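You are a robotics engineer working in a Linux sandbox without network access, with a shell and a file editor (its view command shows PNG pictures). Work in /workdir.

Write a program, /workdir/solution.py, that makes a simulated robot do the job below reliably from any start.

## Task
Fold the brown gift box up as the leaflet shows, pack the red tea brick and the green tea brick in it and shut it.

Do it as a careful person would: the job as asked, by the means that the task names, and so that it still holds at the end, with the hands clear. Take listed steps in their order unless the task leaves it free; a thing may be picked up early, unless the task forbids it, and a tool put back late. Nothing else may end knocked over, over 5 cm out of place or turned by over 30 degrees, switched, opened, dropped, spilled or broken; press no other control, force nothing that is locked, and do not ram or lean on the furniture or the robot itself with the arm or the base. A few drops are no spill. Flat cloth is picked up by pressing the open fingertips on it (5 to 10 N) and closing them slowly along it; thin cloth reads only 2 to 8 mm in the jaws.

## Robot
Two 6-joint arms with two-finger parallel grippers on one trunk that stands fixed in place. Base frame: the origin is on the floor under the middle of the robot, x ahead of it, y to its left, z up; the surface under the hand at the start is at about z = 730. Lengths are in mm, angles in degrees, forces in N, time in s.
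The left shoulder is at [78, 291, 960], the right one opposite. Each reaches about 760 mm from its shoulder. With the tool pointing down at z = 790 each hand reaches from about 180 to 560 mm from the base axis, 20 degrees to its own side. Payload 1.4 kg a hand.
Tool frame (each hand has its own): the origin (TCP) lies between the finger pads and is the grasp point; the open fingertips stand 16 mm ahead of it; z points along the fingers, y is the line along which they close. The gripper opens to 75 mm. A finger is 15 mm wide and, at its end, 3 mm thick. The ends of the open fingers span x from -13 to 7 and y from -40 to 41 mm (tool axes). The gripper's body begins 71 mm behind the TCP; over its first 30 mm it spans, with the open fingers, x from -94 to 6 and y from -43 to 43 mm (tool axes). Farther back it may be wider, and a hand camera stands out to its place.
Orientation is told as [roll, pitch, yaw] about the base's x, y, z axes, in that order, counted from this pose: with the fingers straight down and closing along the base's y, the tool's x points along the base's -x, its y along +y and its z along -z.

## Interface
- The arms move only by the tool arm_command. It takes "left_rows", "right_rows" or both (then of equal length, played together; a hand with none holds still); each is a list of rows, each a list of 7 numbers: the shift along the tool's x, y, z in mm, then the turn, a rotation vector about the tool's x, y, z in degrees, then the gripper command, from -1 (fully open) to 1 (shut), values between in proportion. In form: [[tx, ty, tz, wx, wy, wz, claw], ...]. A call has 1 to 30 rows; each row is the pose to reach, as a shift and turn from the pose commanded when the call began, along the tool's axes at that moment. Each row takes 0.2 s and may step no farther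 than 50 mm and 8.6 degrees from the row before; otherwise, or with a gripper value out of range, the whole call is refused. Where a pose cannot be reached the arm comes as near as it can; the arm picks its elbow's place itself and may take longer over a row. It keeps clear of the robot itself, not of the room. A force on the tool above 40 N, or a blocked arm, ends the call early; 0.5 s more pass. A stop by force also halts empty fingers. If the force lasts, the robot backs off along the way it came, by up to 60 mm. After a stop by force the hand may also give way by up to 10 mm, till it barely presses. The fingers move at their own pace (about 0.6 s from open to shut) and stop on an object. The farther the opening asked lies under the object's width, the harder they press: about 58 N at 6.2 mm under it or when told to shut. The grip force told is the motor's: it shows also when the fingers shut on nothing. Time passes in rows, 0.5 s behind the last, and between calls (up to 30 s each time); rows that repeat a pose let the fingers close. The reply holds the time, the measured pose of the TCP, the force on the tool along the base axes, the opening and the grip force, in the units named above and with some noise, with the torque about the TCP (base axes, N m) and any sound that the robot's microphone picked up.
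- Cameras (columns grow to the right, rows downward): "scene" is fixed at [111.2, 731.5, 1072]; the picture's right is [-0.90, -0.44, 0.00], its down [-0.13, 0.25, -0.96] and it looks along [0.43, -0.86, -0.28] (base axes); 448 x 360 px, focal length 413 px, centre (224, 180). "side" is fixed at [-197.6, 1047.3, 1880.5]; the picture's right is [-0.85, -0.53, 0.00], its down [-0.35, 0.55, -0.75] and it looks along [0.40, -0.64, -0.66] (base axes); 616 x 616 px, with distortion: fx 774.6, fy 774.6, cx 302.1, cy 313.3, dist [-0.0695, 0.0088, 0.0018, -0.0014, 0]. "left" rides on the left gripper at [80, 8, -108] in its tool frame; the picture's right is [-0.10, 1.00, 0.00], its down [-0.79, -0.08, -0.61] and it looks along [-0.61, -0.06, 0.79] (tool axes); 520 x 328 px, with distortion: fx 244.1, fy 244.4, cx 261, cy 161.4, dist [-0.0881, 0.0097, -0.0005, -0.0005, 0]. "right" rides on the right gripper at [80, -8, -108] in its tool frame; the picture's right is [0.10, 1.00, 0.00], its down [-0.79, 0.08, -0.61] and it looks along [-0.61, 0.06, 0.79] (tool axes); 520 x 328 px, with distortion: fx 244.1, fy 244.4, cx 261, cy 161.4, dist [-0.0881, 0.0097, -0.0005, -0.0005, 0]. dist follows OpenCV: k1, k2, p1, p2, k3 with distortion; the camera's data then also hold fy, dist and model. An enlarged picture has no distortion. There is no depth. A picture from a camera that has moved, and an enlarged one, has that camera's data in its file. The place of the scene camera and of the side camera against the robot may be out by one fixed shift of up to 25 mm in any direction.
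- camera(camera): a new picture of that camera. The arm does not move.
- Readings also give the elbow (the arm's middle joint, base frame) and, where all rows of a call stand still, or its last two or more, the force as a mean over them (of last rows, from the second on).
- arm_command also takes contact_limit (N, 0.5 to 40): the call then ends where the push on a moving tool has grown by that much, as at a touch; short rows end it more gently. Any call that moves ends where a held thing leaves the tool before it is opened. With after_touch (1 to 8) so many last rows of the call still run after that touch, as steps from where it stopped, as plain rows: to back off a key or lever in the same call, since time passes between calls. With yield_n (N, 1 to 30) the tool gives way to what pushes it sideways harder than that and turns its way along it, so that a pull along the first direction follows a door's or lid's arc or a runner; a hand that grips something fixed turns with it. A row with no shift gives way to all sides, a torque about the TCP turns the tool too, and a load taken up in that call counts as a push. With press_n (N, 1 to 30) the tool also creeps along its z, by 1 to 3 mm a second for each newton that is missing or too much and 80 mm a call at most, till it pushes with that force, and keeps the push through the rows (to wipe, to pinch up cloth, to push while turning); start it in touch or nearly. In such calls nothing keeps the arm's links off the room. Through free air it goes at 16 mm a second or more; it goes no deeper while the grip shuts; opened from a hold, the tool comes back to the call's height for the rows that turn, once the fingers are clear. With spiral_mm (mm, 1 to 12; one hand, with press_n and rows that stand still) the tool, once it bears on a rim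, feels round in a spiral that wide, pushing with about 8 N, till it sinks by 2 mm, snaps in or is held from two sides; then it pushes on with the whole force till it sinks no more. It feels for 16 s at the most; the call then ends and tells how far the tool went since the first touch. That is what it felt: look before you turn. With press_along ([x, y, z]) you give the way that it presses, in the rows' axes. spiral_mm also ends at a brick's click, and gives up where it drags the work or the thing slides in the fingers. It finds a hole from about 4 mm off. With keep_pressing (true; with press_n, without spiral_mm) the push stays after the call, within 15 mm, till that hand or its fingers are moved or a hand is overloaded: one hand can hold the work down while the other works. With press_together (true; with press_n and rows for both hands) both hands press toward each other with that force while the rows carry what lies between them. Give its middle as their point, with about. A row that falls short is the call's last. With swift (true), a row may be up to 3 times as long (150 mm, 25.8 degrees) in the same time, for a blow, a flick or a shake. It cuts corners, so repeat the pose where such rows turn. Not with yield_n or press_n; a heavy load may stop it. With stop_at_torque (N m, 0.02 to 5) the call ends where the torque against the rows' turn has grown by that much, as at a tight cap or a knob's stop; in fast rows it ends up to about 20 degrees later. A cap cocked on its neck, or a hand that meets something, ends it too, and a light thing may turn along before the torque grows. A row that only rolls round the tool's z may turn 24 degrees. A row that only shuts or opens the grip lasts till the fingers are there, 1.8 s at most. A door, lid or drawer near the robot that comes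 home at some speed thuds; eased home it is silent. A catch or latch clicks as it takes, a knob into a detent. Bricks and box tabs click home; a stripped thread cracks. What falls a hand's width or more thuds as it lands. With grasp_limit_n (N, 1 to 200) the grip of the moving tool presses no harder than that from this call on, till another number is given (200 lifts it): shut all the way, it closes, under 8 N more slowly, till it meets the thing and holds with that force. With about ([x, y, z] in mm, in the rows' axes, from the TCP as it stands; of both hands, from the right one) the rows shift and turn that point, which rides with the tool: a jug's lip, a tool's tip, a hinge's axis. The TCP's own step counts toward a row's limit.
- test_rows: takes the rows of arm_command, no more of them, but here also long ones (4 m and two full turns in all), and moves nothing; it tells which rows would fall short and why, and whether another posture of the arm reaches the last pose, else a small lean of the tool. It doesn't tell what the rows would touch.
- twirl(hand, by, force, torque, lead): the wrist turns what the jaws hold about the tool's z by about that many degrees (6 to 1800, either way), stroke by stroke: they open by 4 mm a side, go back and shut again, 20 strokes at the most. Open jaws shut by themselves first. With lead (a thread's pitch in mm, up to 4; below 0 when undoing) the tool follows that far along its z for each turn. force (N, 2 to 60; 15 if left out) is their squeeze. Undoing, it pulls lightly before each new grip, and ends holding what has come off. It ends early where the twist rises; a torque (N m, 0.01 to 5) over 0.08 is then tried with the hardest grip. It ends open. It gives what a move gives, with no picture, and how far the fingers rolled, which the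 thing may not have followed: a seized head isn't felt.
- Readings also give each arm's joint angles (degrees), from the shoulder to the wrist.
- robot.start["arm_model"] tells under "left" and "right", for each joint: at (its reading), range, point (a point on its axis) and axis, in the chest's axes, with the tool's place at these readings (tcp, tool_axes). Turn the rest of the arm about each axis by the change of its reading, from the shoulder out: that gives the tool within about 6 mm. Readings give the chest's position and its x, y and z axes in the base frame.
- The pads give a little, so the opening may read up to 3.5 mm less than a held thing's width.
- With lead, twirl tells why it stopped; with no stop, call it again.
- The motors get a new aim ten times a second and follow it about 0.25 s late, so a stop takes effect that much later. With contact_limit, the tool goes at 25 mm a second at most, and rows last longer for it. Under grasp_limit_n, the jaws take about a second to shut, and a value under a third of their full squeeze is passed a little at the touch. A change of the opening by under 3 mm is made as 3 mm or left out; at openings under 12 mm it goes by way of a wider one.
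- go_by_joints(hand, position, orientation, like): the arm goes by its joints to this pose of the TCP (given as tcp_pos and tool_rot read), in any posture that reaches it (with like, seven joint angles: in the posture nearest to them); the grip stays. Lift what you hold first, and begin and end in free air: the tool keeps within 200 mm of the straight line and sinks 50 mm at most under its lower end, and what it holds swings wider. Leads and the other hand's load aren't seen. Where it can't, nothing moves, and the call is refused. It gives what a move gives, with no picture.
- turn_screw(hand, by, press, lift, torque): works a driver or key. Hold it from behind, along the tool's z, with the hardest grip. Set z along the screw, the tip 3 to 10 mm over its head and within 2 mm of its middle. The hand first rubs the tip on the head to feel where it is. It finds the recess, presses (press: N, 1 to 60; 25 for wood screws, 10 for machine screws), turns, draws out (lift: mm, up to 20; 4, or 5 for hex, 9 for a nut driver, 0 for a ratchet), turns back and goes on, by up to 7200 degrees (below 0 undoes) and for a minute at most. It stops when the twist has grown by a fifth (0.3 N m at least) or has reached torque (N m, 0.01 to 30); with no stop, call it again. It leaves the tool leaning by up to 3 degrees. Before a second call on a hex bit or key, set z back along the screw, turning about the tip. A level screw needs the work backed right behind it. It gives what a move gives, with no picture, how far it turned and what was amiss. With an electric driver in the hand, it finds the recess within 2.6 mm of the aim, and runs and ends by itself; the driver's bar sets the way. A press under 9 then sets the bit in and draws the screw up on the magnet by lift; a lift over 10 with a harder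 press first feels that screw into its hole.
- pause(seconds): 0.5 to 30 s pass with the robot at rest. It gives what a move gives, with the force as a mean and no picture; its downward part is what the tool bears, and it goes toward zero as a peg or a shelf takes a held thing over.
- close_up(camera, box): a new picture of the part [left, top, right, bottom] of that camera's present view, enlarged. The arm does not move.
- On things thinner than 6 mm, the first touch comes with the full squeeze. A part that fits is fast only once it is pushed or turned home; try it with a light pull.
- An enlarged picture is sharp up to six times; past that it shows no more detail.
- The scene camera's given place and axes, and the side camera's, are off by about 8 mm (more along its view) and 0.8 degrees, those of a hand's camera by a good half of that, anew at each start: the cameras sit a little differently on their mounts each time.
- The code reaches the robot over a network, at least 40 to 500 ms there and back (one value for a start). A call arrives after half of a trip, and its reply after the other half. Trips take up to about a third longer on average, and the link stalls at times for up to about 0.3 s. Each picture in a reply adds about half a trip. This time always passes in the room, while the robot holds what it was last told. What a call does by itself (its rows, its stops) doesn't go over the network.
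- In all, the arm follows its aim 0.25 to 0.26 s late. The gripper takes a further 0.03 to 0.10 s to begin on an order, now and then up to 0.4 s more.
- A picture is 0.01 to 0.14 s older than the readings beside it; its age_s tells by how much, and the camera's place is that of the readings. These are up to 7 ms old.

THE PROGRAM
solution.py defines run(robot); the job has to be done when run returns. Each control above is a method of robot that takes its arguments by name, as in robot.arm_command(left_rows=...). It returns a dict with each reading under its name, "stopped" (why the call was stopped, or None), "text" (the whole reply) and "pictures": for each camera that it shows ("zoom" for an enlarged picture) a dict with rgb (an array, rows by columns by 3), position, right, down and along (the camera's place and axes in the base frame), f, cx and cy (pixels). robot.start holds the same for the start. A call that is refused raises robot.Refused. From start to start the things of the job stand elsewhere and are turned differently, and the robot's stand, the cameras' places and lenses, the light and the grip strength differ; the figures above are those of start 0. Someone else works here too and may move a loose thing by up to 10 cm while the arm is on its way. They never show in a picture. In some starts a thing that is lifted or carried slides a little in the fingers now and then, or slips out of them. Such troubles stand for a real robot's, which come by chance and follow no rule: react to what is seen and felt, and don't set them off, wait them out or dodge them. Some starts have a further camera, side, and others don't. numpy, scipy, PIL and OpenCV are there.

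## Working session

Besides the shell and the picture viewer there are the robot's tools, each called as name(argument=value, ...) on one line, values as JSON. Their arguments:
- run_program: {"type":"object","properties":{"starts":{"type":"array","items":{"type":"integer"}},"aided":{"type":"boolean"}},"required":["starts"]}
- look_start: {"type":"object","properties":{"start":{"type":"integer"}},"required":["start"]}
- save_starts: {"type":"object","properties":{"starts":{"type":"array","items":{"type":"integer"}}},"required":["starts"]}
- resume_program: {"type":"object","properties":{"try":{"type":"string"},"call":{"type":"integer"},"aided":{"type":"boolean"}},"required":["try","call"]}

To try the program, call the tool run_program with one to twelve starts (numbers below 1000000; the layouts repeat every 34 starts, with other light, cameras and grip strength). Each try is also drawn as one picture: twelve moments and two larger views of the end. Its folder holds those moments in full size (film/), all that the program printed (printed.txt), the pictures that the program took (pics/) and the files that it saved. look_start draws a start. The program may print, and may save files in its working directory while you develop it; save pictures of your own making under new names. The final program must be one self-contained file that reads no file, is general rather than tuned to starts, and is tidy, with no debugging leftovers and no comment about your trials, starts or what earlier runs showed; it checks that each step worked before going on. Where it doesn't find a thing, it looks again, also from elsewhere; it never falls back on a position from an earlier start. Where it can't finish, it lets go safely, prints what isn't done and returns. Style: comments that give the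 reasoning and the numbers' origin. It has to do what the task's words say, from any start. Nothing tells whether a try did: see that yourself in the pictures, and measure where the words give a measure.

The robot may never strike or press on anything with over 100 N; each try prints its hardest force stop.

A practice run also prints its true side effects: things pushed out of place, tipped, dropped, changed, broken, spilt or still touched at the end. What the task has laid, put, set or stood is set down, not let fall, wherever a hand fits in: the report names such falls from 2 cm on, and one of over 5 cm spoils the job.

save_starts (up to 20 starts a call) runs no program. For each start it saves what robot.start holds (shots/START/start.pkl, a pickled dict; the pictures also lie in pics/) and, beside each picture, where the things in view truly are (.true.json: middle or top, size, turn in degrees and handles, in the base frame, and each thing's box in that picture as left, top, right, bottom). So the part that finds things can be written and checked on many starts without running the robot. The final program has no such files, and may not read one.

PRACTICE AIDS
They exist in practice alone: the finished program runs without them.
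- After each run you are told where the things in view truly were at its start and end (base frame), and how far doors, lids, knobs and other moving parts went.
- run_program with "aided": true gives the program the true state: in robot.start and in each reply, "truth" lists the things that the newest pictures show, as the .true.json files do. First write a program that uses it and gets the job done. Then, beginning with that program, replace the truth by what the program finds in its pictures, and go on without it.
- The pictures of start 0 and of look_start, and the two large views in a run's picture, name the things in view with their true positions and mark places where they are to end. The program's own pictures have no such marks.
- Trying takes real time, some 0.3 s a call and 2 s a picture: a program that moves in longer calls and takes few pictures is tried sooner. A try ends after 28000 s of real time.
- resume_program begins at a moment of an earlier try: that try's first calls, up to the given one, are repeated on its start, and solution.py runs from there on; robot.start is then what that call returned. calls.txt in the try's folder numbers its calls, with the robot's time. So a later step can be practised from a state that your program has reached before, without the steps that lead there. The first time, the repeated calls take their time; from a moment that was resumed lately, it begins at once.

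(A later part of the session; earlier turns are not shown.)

```bash
cd /workdir; for s in 109 111 113 117 119 121 125 127 129 131 133 135; do echo "--- $s"; grep -E "^(clamped|creased|front up|squeezed c.*\[.*\]$|eased|wiped|turn147|pressed)" runs/057_start$s/log.txt | sed -E 's/ B\[[^]]*\]-?[0-9]+//; s/ c[0-9]+ t[0-9]+//' | cut -c1-130 | head -$([ $s = 109 ] && echo 22 || echo 10); done
```

```text
--- 109
clamped l:F[-2 2 18] w3.2 g43 r:F[4 -2 18] w0.0 g44 WT=59 IW=35 [-43.3 3.4]
creased l:F[-0 0 14] w2.9 g41 r:F[4 -2 18] w0.0 g44 WT=85 IW=29 [-41.2 4.7]
front up l:F[-1 0 -1] w35.8 g0 r:F[1 0 -1] w0.0 g44 WT=46 IW=17 FW=18
turn147 l:F[-4 -1 4] w29.5 g2 r:F[7 -3 25] w0.0 g42 LFE=90 WT=67 IW=80 FW=88 LS=86 RFE=90 RS=86 [28.2 6.5] [-1.3 6.6]
squeezed l:F[-3 2 0] w8.5 g41 r:F[7 -3 24] w0.0 g43 LFE=90 WT=69 IW=112 FW=90 LS=88 RFE=90 RS=88 [4.3 5.8]
eased l:F[-2 3 -1] w8.6 g34 r:F[7 -3 23] w0.0 g42 WT=69 IW=111 8.3 [4.3 8.3]
wiped l:F[-3 4 18] w8.6 g33 r:F[7 -3 23] w0.0 g43 WT=70 IW=110 [3.9 5.5]
eased l:F[-2 2 -1] w9.6 g5 r:F[7 -4 23] w0.0 g42 WT=70 BW=1 9.3 [4.1 7.4]
wiped l:F[-4 -1 4] w9.4 g4 r:F[6 -3 23] w0.0 g42 WT=71 IW=109 [3.9 0.5]
eased l:F[-5 -1 1] w9.4 g7 r:F[7 -3 22] w0.0 g42 WT=69 IW=111 9.0 [3.7 7.7]
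wiped l:F[-5 -0 4] w9.4 g7 r:F[7 -3 23] w0.0 g42 WT=71 IW=109 [3.6 0.4]
eased l:F[-2 2 0] w9.2 g8 r:F[6 -2 22] w0.0 g42 WT=68 IW=112 8.2 [3.5 6.7]
wiped l:F[-6 -1 3] w9.2 g9 r:F[7 -4 22] w0.0 g42 WT=71 IW=109 [3.8 0.6]
eased l:F[-3 0 -1] w9.2 g10 r:F[6 -3 22] w0.0 g43 tilt1 WT=68 IW=112 8.1 [3.6 7.2]
wiped l:F[-6 -2 2] w9.2 g10 r:F[7 -2 21] w0.0 g42 WT=71 IW=109 [3.6 0.5]
turn147 l:F[-3 -0 3] w27.8 g3 r:F[4 -4 28] w0.0 g42 LFE=89 WT=51 IW=97 FW=88 LS=85 RFE=89 RS=85 [28.2 10.1] [0.4 10.0]
squeezed l:F[-0 3 0] w8.5 g42 r:F[5 -3 26] w0.0 g42 LFE=90 WT=60 IW=119 FW=91 LS=87 RFE=90 RS=87 [5.2 8.3]
eased l:F[-2 -1 -1] w9.2 g9 r:F[5 -3 26] w0.0 g41 WT=67 IW=113 8.3 [5.3 10.1]
wiped l:F[-3 0 8] w9.4 g9 r:F[5 -5 27] w0.0 g42 WT=68 IW=112 [5.4 2.9]
eased l:F[-1 2 -0] w9.1 g12 r:F[5 -3 25] w0.0 g42 WT=70 IW=110 7.9 [5.2 8.9]
wiped l:F[-4 -1 4] w9.2 g12 r:F[5 -4 27] w0.0 g42 WT=70 IW=110 [5.1 3.1]
eased l:F[-1 1 -4] w8.8 g22 r:F[5 -3 25] w0.0 g42 WT=70 IW=110 8.0 [5.1 9.4]
--- 111
clamped l:F[4 -3 17] w0.0 g42 r:F[-2 -1 14] w2.5 g44 IW=10 WT=82 [-43.1 2.9]
creased l:F[4 -3 17] w0.0 g42 r:F[-3 1 14] w2.5 g44 IW=15 WT=97 [-43.1 5.6]
front up l:F[0 -1 -0] w0.0 g42 r:F[-0 -0 -2] w35.5 g0 IW=10 FW=18 WT=54
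turn147 l:F[5 -3 17] w0.0 g42 r:F[-4 -0 16] w29.9 g6 RFE=94 IW=91 LS=84 LFE=94 WT=48 RBE=-6 RS=84 [27.9 16.2] [-2.0 16.0]
squeezed l:F[4 -3 17] w0.0 g42 r:F[-2 -3 -0] w8.6 g41 RFE=90 IW=112 LS=88 LFE=90 FW=90 RBE=-15 RS=88 [2.7 6.8]
eased l:F[4 -3 17] w0.0 g42 r:F[-2 -3 -0] w8.6 g45 IW=110 WT=70 8.4 [2.6 7.5]
wiped l:F[6 -4 23] w0.0 g43 r:F[-5 4 12] w8.5 g45 [2.6 4.6]
eased l:F[5 -2 22] w0.0 g42 r:F[-2 -2 -4] w10.4 g6 tilt1 IW=108 BW=1 10.0 [2.9 6.9]
wiped l:F[6 -3 21] w0.0 g42 r:F[-4 -1 7] w10.6 g6 [3.0 1.7]
eased l:F[7 -2 19] w0.0 g42 r:F[-3 2 -4] w9.5 g4 tilt1 IW=109 WT=71 9.8 [2.4 6.9]
--- 113
clamped l:F[4 -0 17] w0.0 g42 r:F[-1 1 15] w2.6 g48 WT=80 IW=13 [-39.1 1.9]
creased l:F[4 -1 17] w0.0 g42 r:F[-0 -2 15] w2.6 g47 WT=97 IW=15 [-37.7 2.6]
front up l:F[0 -1 -2] w0.0 g42 r:F[1 1 -0] w35.6 g0 WT=54 FW=16 IW=10
turn147 l:F[6 -1 15] w0.0 g40 r:F[-3 1 4] w29.2 g2 RFE=90 RS=90 WT=96 FW=90 IW=51 LFE=90 LS=90 [31.6 9.9] [2.4 9.4]
squeezed l:F[5 -1 18] w0.0 g40 r:F[-3 3 -3] w8.6 g40 RS=89 WT=70 IW=110 LS=89 [7.5 10.5]
eased l:F[5 -1 17] w0.0 g40 r:F[-1 -3 2] w9.2 g9 RS=88 FW=90 8.4 [7.1 12.8]
wiped l:F[6 -0 18] w0.0 g41 r:F[-1 -0 8] w9.2 g8 RS=88 WT=81 IW=100 [7.1 3.5]
pressed l:F[-0 0 7] w21.2 g0 r:F[0 1 -1] w0.0 g42 BW=87 LS=89 LID=94 LF=85
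--- 117
clamped l:F[4 -0 18] w0.0 g42 r:F[-2 0 15] w2.6 g58 IW=11 WT=80 [-42.1 1.4]
creased l:F[4 -0 18] w0.0 g42 r:F[-3 -2 15] w2.4 g59 IW=13 WT=99 [-42.4 3.6]
front up l:F[1 -1 -1] w0.0 g42 r:F[0 -1 -2] w36.4 g0 WT=55 FW=18
turn147 l:F[8 -2 21] w0.0 g40 r:F[-5 0 3] w28.7 g5 LFE=91 LS=88 IW=66 WT=82 FW=90 RFE=91 RS=88 [24.6 8.4] [-4.1 8.9]
squeezed l:F[7 -1 21] w0.0 g40 r:F[-4 -2 0] w8.5 g43 LFE=90 IW=111 WT=69 RFE=90 [1.5 9.7]
eased l:F[7 -1 21] w0.0 g40 r:F[-4 -3 0] w9.2 g9 8.3 [1.5 10.3]
wiped l:F[6 -2 22] w0.0 g40 r:F[-4 -1 8] w9.2 g10 IW=102 WT=79 [1.5 3.1]
eased l:F[6 -2 20] w0.0 g40 r:F[-3 -3 -0] w9.2 g11 IW=101 WT=79 7.9 [1.6 8.1]
wiped l:F[7 -0 22] w0.0 g40 r:F[-4 -2 8] w9.2 g11 [1.4 3.1]
pressed l:F[-1 -1 -0] w0.0 g46 r:F[-0 2 7] w20.7 g0 BW=87 RS=89 LID=94 LF=85
--- 119
clamped l:F[5 -1 19] w0.0 g40 r:F[-2 4 16] w2.5 g51 WT=80 IW=12 [-42.7 1.7]
creased l:F[5 -1 19] w0.0 g41 r:F[-1 -1 17] w2.3 g50 WT=99 [-43.0 3.8]
front up l:F[0 1 -1] w0.0 g40 r:F[-1 -1 -1] w36.5 g0 FW=18 WT=55 IW=11
turn147 l:F[6 -2 21] w0.0 g40 r:F[-3 -1 4] w29.2 g4 RFE=93 RS=90 FW=90 WT=94 IW=53 LFE=93 LS=90 [25.9 7.9] [-3.3 8.1]
squeezed l:F[7 -1 21] w0.0 g40 r:F[-3 -0 0] w8.5 g42 RFE=90 RS=88 WT=70 IW=110 LFE=90 LS=88 [0.7 7.5]
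eased l:F[6 -1 20] w0.0 g40 r:F[-3 -2 -0] w9.2 g8 8.3 [0.3 8.5]
wiped l:F[8 -1 21] w0.0 g40 r:F[-4 2 10] w9.4 g8 WT=80 IW=100 [1.0 2.5]
pressed l:F[-0 -1 -1] w0.0 g43 r:F[-1 -1 7] w20.7 g0 RS=90 WT=81 IW=98 BW=87 LS=90 LID=95 LF=84
--- 121
clamped l:F[-1 -2 18] w2.8 g54 r:F[5 -1 18] w0.0 g42 WT=78 IW=15 [-39.0 3.0]
creased l:F[0 1 18] w2.4 g52 r:F[4 -1 18] w0.0 g42 WT=98 [-37.6 2.9]
front up l:F[-1 0 -0] w35.6 g0 r:F[1 -0 -1] w0.0 g43 FW=14 WT=54 IW=11
turn147 l:F[-2 1 4] w28.8 g3 r:F[5 -2 20] w0.0 g42 RS=90 RFE=90 FW=88 WT=97 IW=53 LS=90 LFE=90 [30.9 5.2] [2.2 4.9]
squeezed l:F[-2 -1 -0] w8.6 g40 r:F[5 -2 19] w0.0 g43 RS=88 FW=90 WT=69 IW=112 LS=88 [6.8 5.5]
eased l:F[-2 -1 -0] w9.2 g6 r:F[5 -2 20] w0.0 g42 WT=70 IW=110 8.4 [6.8 7.1]
wiped l:F[-3 -2 10] w9.4 g6 r:F[5 -2 19] w0.0 g42 WT=80 IW=101 [6.9 1.6]
pressed l:F[0 -0 -1] w0.0 g36 r:F[1 -2 9] w20.8 g0 RS=89 RLW=98 BW=87 LF=85 LID=94
--- 125
clamped l:F[-1 1 18] w3.0 g43 r:F[4 1 18] w0.0 g33 WT=68 IW=26 [-39.1 3.2]
creased l:F[1 1 15] w3.0 g42 r:F[4 1 18] w0.0 g33 WT=96 IW=18 [-37.7 3.8]
front up l:F[0 -0 -1] w35.5 g0 r:F[-1 0 -1] w0.0 g33 FW=12 WT=52 IW=14
turn147 l:F[-3 2 17] w30.0 g5 r:F[5 -1 18] w0.0 g36 LFE=94 LS=83 WT=46 IW=92 RFE=94 RS=83 [31.4 19.4] [1.4 18.9]
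squeezed l:F[-2 1 -0] w8.5 g50 r:F[5 -2 18] w0.0 g35 LS=88 FW=90 WT=68 IW=112 RS=88 [5.4 9.8]
eased l:F[-2 -2 0] w8.9 g32 r:F[5 -1 18] w0.0 g35 WT=69 IW=111 8.3 [5.5 10.0]
wiped l:F[-3 -2 12] w8.9 g32 r:F[6 -1 20] w0.0 g35 WT=72 IW=109 [5.4 7.1]
eased l:F[-3 2 -4] w9.6 g4 r:F[4 0 17] w0.0 g34 9.2 [4.6 9.9]
wiped l:F[-3 4 9] w9.6 g4 r:F[4 -2 16] w0.0 g35 WT=76 IW=104 [4.5 3.6]
eased l:F[-2 3 0] w9.6 g7 r:F[4 -1 17] w0.0 g35 8.8 [4.7 8.8]
--- 127
clamped l:F[-1 1 19] w2.8 g54 r:F[4 1 19] w0.0 g42 WT=79 IW=14 [-37.0 4.2]
creased l:F[1 0 19] w2.8 g54 r:F[4 1 19] w0.0 g42 WT=96 IW=17 [-35.5 4.2]
front up l:F[-0 -1 0] w35.6 g0 r:F[0 1 -1] w0.0 g41 FW=15 WT=53 IW=11
turn147 l:F[-3 -1 2] w29.2 g3 r:F[6 -3 22] w0.0 g41 RS=87 RFE=89 LFE=89 FW=87 WT=75 IW=73 LS=87 [32.4 5.6] [3.2 5.3]
squeezed l:F[-2 -0 -0] w8.4 g40 r:F[7 -3 22] w0.0 g41 RS=88 FW=90 WT=68 IW=112 LS=88 [7.7 5.6]
eased l:F[-2 1 1] w9.6 g5 r:F[6 -2 21] w0.0 g41 WT=71 IW=109 8.2 [7.7 8.1]
wiped l:F[-4 0 11] w9.6 g6 r:F[8 -3 22] w0.0 g42 WT=78 IW=103 [7.7 2.4]
eased l:F[-1 3 0] w9.6 g9 r:F[5 -1 18] w0.0 g42 WT=78 7.6 [7.3 6.3]
wiped l:F[-4 -1 10] w9.6 g9 r:F[6 -2 22] w0.0 g42 WT=80 IW=101 [7.4 2.4]
eased l:F[-1 3 0] w9.6 g10 r:F[5 -1 19] w0.0 g41 RS=88 LS=88 7.6 [7.0 7.2]
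--- 129
clamped l:F[-2 -1 17] w3.2 g47 r:F[4 0 17] w0.0 g44 IW=23 WT=70 [-43.3 2.3]
creased l:F[-0 -1 16] w2.8 g45 r:F[4 1 17] w0.0 g45 IW=17 WT=95 [-42.7 4.3]
front up l:F[-1 0 -0] w35.6 g0 r:F[-1 1 -1] w0.0 g44 IW=13 WT=52 FW=17
turn147 l:F[-4 -2 4] w28.8 g3 r:F[7 -2 22] w0.0 g45 LFE=93 IW=73 WT=76 FW=90 LS=87 RFE=93 RS=87 [27.6 5.5] [-1.2 5.7]
squeezed l:F[-2 2 1] w8.4 g41 r:F[7 -3 21] w0.0 g45 LFE=90 IW=111 WT=69 RFE=90 [3.7 5.4]
eased l:F[-3 2 0] w8.4 g50 r:F[7 -2 21] w0.0 g45 8.2 [3.8 5.6]
wiped l:F[-4 -1 12] w8.4 g49 r:F[9 -2 23] w0.0 g44 [3.3 3.0]
eased l:F[-5 -1 -0] w10.4 g4 r:F[7 -2 22] w0.0 g44 tilt1 IW=108 WT=71 BW=1 10.1 [3.3 5.2]
wiped l:F[-5 -2 6] w10.0 g3 r:F[6 -3 20] w0.0 g44 IW=104 WT=76 BW=0 [3.3 -1.6]
eased l:F[-3 1 -5] w9.6 g4 r:F[5 -2 20] w0.0 g44 LS=88 RS=88 9.8 [2.9 4.0]
--- 131
clamped l:F[-1 -1 14] w2.4 g51 r:F[4 -3 16] w0.0 g40 WT=82 IW=10 [-39.8 3.0]
creased l:F[-1 -0 13] w2.4 g52 r:F[4 -2 17] w0.0 g40 WT=98 IW=14 [-37.7 3.4]
front up l:F[-0 -0 -0] w36.4 g0 r:F[-2 2 -0] w0.0 g40 FW=16 WT=54 IW=9
turn147 l:F[-3 -2 4] w28.3 g2 r:F[5 -3 19] w0.0 g40 LFE=92 LS=90 FW=90 WT=95 IW=55 RFE=92 RS=90 [30.0 9.7] [1.7 9.3]
squeezed l:F[-1 1 0] w8.8 g41 r:F[5 -2 19] w0.0 g40 LFE=90 LS=88 WT=69 IW=111 RFE=90 RS=88 [6.2 8.8]
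eased l:F[-1 1 -0] w9.4 g7 r:F[5 -1 18] w0.0 g41 WT=71 IW=110 8.6 [5.9 11.0]
wiped l:F[-5 -1 7] w9.4 g8 r:F[6 -2 19] w0.0 g40 LS=88 WT=80 IW=101 RS=88 [6.5 3.3]
pressed l:F[-0 -1 -0] w0.0 g40 r:F[0 0 2] w21.0 g0 BW=87 LID=92 LF=87
--- 133
clamped l:F[-2 -2 20] w2.3 g57 r:F[5 1 18] w0.0 g42 WT=83 IW=9 [-42.1 2.8]
creased l:F[-0 1 19] w2.3 g57 r:F[4 1 19] w0.0 g42 WT=101 [-41.7 5.9]
front up l:F[-1 -0 -2] w36.3 g0 r:F[0 0 -2] w0.0 g42 FW=16 WT=57 IW=10
turn147 l:F[-6 -2 20] w29.7 g7 r:F[6 -1 18] w0.0 g44 LFE=93 LS=83 FW=91 WT=46 IW=94 RFE=93 RS=83 [26.4 17.0] [-3.3 17.1]
squeezed l:F[-3 -0 -2] w8.5 g42 r:F[5 -1 19] w0.0 g43 LFE=90 LS=88 WT=70 IW=110 RFE=90 RS=88 [1.1 6.4]
eased l:F[-4 -6 -2] w9.0 g30 r:F[6 -1 19] w0.0 g43 WT=72 IW=108 8.3 [1.4 7.0]
wiped l:F[-5 -3 12] w9.0 g30 r:F[6 -2 21] w0.0 g43 WT=76 IW=105 [1.2 4.2]
eased l:F[-3 3 -0] w9.9 g8 r:F[6 -1 19] w0.0 g44 WT=78 IW=103 9.1 [1.3 5.6]
wiped l:F[-6 -4 8] w9.9 g8 r:F[7 -2 21] w0.0 g44 WT=80 IW=100 [1.7 2.2]
pressed l:F[-1 -1 -0] w0.0 g43 r:F[1 -3 8] w20.9 g0 BW=87 RS=89 LID=93 LF=86 RLW=99
--- 135
clamped l:F[-1 -2 10] w2.6 g48 r:F[4 -2 18] w0.0 g41 IW=10 WT=83 [-37.9 0.1]
creased l:F[-1 -1 12] w2.3 g49 r:F[4 -2 18] w0.0 g41 IW=11 WT=95 FW=8 [-35.1 2.3]
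front up l:F[-1 -1 -1] w36.6 g0 r:F[-1 1 -1] w0.0 g40 IW=8 WT=53 FW=16
turn147 l:F[-3 -1 3] w29.0 g2 r:F[5 -2 20] w0.0 g43 LFE=93 RFE=93 RS=88 IW=61 WT=86 FW=90 LS=88 [32.8 11.1] [3.8 10.6]
squeezed l:F[-2 1 0] w8.6 g41 r:F[5 -2 19] w0.0 g43 LFE=90 RFE=90 IW=112 WT=68 [8.5 10.5]
eased l:F[-1 2 2] w9.2 g6 r:F[5 -2 19] w0.0 g43 RS=88 IW=110 WT=70 8.4 [7.8 13.4]
wiped l:F[-3 -2 1] w9.6 g7 r:F[6 -2 20] w0.0 g43 IW=101 WT=80 [7.9 2.4]
eased l:F[-1 2 -0] w9.2 g10 r:F[5 -2 18] w0.0 g43 7.8 [7.8 10.1]
wiped l:F[-3 -1 2] w9.2 g10 r:F[6 -3 20] w0.0 g43 [7.3 2.5]
```

```bash
cd /workdir; for s in 129 109 111 113 117 119 121 125 127 131 133; do echo "--- $s"; awk '/^WORK lid [lr][a-z]* -?[0-9]+$/{p=1} p' runs/057_start$s/log.txt | grep -E "^(hold|leaning|taken|turn15[89]|turn160|turn165)" | sed -E 's/ c[0-9]+ t[0-9]+//; s/ w[0-9.]+ g[0-9]+//g' | cut -c1-150 | head -$([ $s = 129 ] && echo 7 || echo 7); done
```

```text
--- 129
hold l:F[-0 -1 1] B[355 -75]-74
leaning l:F[-0 0 0] r:F[1 -2 1] B[352 -64]-74 BW=91 RBE=90 LID=52 [77.5 91.7] [-23.2 0.8]
taken l:F[0 -0 1] r:F[-0 0 1] B[359 -75]-74 LID=64 LF=58 [77.5 90.0] [3.1 83.5]
turn158 l:F[-4 -1 3] r:F[5 -1 22] B[359 -75]-74 LBE=89 BW=84 RBE=89 LID=73 LF=70 [-27.0 24.2] [9.9 72.0]
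turn159 l:F[-9 1 6] r:F[5 -2 24] B[359 -76]-74 tilt2 LLW=98 LID=78 RLW=98 LF=67 [-28.9 24.0] [10.6 67.0]
turn160 l:F[-15 0 8] r:F[6 -0 20] B[359 -77]-74 tilt6 BW=85 LLW=98 LID=83 RLW=97 LF=64 [-31.5 24.0] [11.9 61.9]
turn165 l:F[-12 1 5] r:F[4 -1 24] B[359 -79]-73 tilt1 LID=85 LF=54 [-30.5 24.3] [6.9 48.1]
--- 109
--- 111
hold l:F[-3 1 15] B[355 88]-75 RFE=91 IW=97 FW=91 WT=82
leaning l:F[-2 0 13] r:F[2 -3 1] B[355 88]-75 BW=91 LID=61 [76.7 92.3] [0.7 34.8]
taken l:F[0 0 2] r:F[1 -2 0] B[356 90]-76 RFE=90 LID=66 FW=89 RBE=90 [78.8 92.4] [1.8 82.5]
turn158 l:F[-4 1 3] r:F[3 0 20] B[356 90]-76 LID=69 LF=85 [-23.7 21.2] [9.9 69.9]
turn159 l:F[-5 -1 3] r:F[6 -2 16] B[356 90]-75 LID=71 LF=98 [-23.5 21.3] [12.8 64.6]
turn160 l:F[-6 -1 2] r:F[7 -1 17] B[356 90]-75 BW=90 LID=73 LF=107 [-23.7 21.3] [15.0 60.5]
turn165 l:F[-6 0 2] r:F[6 -1 17] B[356 90]-75 LID=78 LF=110 [-24.0 21.4] [14.5 51.6]
--- 113
hold l:F[-7 0 16] B[359 -66]-73 RFE=91 FW=91 LFE=91
leaning l:F[-5 0 14] r:F[1 -1 2] B[359 -67]-73 BW=91 LID=63 [75.3 91.2] [-4.1 36.3]
taken l:F[-0 -1 2] r:F[-0 -0 1] B[359 -67]-73 RFE=90 FW=89 LFE=90 LID=67 [76.3 89.6] [3.2 82.2]
turn158 l:F[-4 -0 2] r:F[3 0 23] B[359 -67]-73 BW=89 LID=73 LF=80 [-24.8 23.4] [9.5 69.3]
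turn159 l:F[-6 -2 1] r:F[4 -1 22] B[359 -67]-73 RBE=89 BW=85 LID=79 LBE=89 LF=88 [-27.6 23.3] [13.8 65.0]
turn160 l:F[-6 -0 2] r:F[5 -1 22] B[360 -67]-73 LF=98 [-27.5 23.3] [14.9 59.5]
turn165 l:F[-5 0 2] r:F[4 -1 22] B[360 -67]-73 BW=86 RLW=99 LID=83 LLW=99 LF=102 [-27.4 23.3] [15.1 51.4]
--- 117
hold r:F[-5 -1 15] B[412 8]107 IW=96 WT=83 FW=91 RFE=91 RS=88
leaning l:F[2 2 2] r:F[-5 -1 15] B[411 9]107 IW=95 WT=84 LBE=90 BW=91 LID=61 [76.0 91.4] [-1.3 34.4]
taken l:F[1 1 1] r:F[0 1 1] B[411 9]107 FW=89 RFE=90 RBE=90 LID=66 [76.8 90.1] [4.0 84.0]
turn158 l:F[3 -0 22] r:F[-4 0 3] B[412 9]107 LID=69 LF=82 [-21.3 21.8] [10.6 71.3]
turn159 l:F[7 0 21] r:F[-5 0 2] B[412 9]107 LBE=89 BW=88 RBE=89 LID=72 LF=96 [-22.2 21.7] [14.9 66.1]
turn160 l:F[6 0 21] r:F[-5 1 3] B[412 9]107 BW=86 LID=74 LF=104 [-23.6 21.8] [17.9 63.7]
turn165 l:F[5 0 21] r:F[-5 1 2] B[412 9]107 BW=85 LID=81 LF=106 [-24.6 21.7] [18.1 53.6]
--- 119
hold r:F[-7 -1 15] B[365 81]74 RFE=91 FW=91 LFE=91
leaning l:F[1 1 1] r:F[-4 -0 13] B[365 82]74 BW=91 LID=57 LBE=90 [73.8 89.6] [-6.5 31.0]
taken l:F[1 0 0] r:F[-1 1 2] B[365 81]74 RFE=90 FW=89 LFE=90 LID=66 LF=58 [75.5 88.9] [4.2 83.6]
turn158 l:F[4 0 24] r:F[-5 1 2] B[365 81]74 BW=89 LID=72 LF=85 [-24.0 24.6] [10.7 69.8]
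turn159 l:F[5 -1 23] r:F[-5 2 2] B[365 81]74 RBE=89 BW=84 LID=78 LBE=89 LF=91 [-26.5 24.6] [14.4 65.5]
turn160 l:F[4 -0 23] r:F[-7 1 3] B[365 81]74 LID=78 LF=103 [-26.5 24.6] [17.4 63.0]
turn165 l:F[4 0 24] r:F[-5 0 2] B[365 81]74 BW=85 RLW=98 LID=82 LLW=99 LF=107 [-26.3 24.6] [16.7 53.5]
--- 121
hold r:F[-7 -1 16] B[364 81]74 RFE=91 FW=91 LFE=90
leaning l:F[1 1 2] r:F[-4 -1 13] B[364 82]74 BW=91 LID=54 LBE=90 [77.3 92.1] [-4.6 31.6]
taken l:F[1 1 -0] r:F[0 1 1] B[364 82]74 RBE=90 RFE=90 LF=58 LID=66 FW=89 LFE=90 [77.7 91.0] [4.4 83.8]
turn158 l:F[4 -1 23] r:F[-4 2 2] B[365 81]74 RBE=89 BW=84 LF=80 LID=76 LBE=89 [-27.2 23.9] [12.0 70.6]
turn159 l:F[5 2 24] r:F[-5 -0 3] B[365 81]74 LF=95 LID=77 [-27.0 23.9] [15.2 66.5]
turn160 l:F[4 1 23] r:F[-6 1 3] B[365 81]74 LF=104 LID=78 [-27.0 23.9] [17.7 61.5]
turn165 l:F[4 1 23] r:F[-7 1 4] B[365 82]74 RLW=99 BW=85 LF=106 LID=81 LLW=96 [-26.9 23.9] [16.8 53.0]
--- 125
hold r:F[-6 -1 14] B[359 83]74 LFE=91 FW=91 RFE=91
leaning l:F[1 1 2] r:F[-4 0 12] B[359 83]74 LBE=90 BW=91 LID=59 [77.3 91.3] [-6.8 32.6]
taken l:F[-0 1 0] r:F[-0 0 2] B[359 83]74 LFE=90 FW=89 RFE=90 LID=65 [77.9 90.0] [3.6 85.0]
turn158 l:F[3 0 26] r:F[-5 0 2] B[359 83]74 BW=90 LID=70 LF=85 [-24.2 23.3] [10.5 70.2]
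turn159 l:F[4 -0 27] r:F[-4 1 2] B[359 83]74 LBE=89 BW=84 RBE=89 LID=76 LF=89 [-27.6 23.6] [14.8 67.2]
turn160 l:F[4 0 27] r:F[-6 0 3] B[360 83]74 LID=77 LF=99 [-27.7 23.6] [17.4 63.8]
turn165 l:F[4 0 27] r:F[-6 0 3] B[360 83]74 BW=85 LLW=97 LID=82 RLW=99 LF=101 [-27.4 23.6] [16.6 53.4]
--- 127
hold r:F[-6 -1 14] B[352 39]75 RFE=91 LFE=90 FW=91
leaning l:F[1 -0 2] r:F[-5 -0 11] B[352 39]75 BW=91 LBE=90 LID=66 [76.5 91.1] [-6.9 33.6]
taken l:F[0 1 2] r:F[0 1 1] B[352 39]75 RFE=90 RBE=90 LFE=90 FW=89 LID=67 [77.1 90.2] [3.0 82.4]
turn158 l:F[3 1 18] r:F[-4 1 3] B[352 39]75 LID=67 LF=85 [-18.9 19.7] [10.4 70.7]
turn159 l:F[6 -1 20] r:F[-5 -0 3] B[352 39]75 LID=68 LF=100 [-18.6 19.6] [14.3 67.2]
turn160 l:F[5 -0 20] r:F[-6 0 2] B[352 39]75 LID=70 LF=109 [-18.9 19.6] [16.6 62.2]
turn165 l:F[5 -0 19] r:F[-5 -0 3] B[352 39]75 BW=90 LID=75 LF=113 [-19.0 19.6] [16.7 53.2]
--- 131
hold r:F[-3 -1 15] B[356 -83]74 LFE=91 FW=91 WT=82 IW=97
leaning l:F[7 3 7] r:F[-4 -1 12] B[356 -83]74 LFE=90 LBE=90 FW=90 WT=83 IW=96 BW=91 LID=65 RBE=90 LF=55 [72.4 90.2] [-0.5 35.1]
taken l:F[2 1 1] r:F[-1 0 1] B[356 -87]74 LID=68 LF=47 [76.3 88.7] [1.3 83.2]
turn158 l:F[3 -0 20] r:F[-4 -1 3] B[356 -87]74 LID=70 LF=82 [-24.0 21.7] [9.6 70.9]
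turn159 l:F[6 2 19] r:F[-5 2 3] B[356 -87]74 LBE=89 BW=85 LID=78 RBE=89 LF=88 [-27.2 21.6] [13.3 65.4]
turn160 l:F[6 0 18] r:F[-5 1 2] B[356 -87]74 BW=84 LID=77 LF=99 [-27.6 21.6] [15.6 62.4]
turn165 l:F[5 0 19] r:F[-6 1 3] B[356 -87]74 BW=85 LLW=99 LID=81 LF=103 [-27.4 21.6] [14.6 51.5]
--- 133
hold r:F[-4 -0 15] B[401 10]108 FW=91 RFE=91
leaning l:F[3 1 2] r:F[-4 -1 14] B[401 11]108 BW=91 LID=60 [74.4 86.3] [-2.2 34.2]
taken l:F[1 0 0] r:F[0 0 2] B[401 11]108 FW=89 LBE=90 RFE=90 LID=64 [76.5 87.1] [3.6 84.3]
turn158 l:F[5 1 19] r:F[-3 3 2] B[401 10]108 BW=90 LID=68 LF=80 [-22.4 23.4] [10.6 70.8]
turn159 l:F[5 1 20] r:F[-4 1 2] B[401 10]108 LID=69 LF=94 [-22.4 23.5] [14.9 68.0]
turn160 l:F[6 1 19] r:F[-5 0 2] B[401 10]108 LID=71 LF=103 [-22.5 23.5] [17.0 64.0]
turn165 l:F[6 0 19] r:F[-4 2 3] B[401 10]108 BW=89 LID=77 LF=104 [-22.9 23.4] [16.1 53.7]
```

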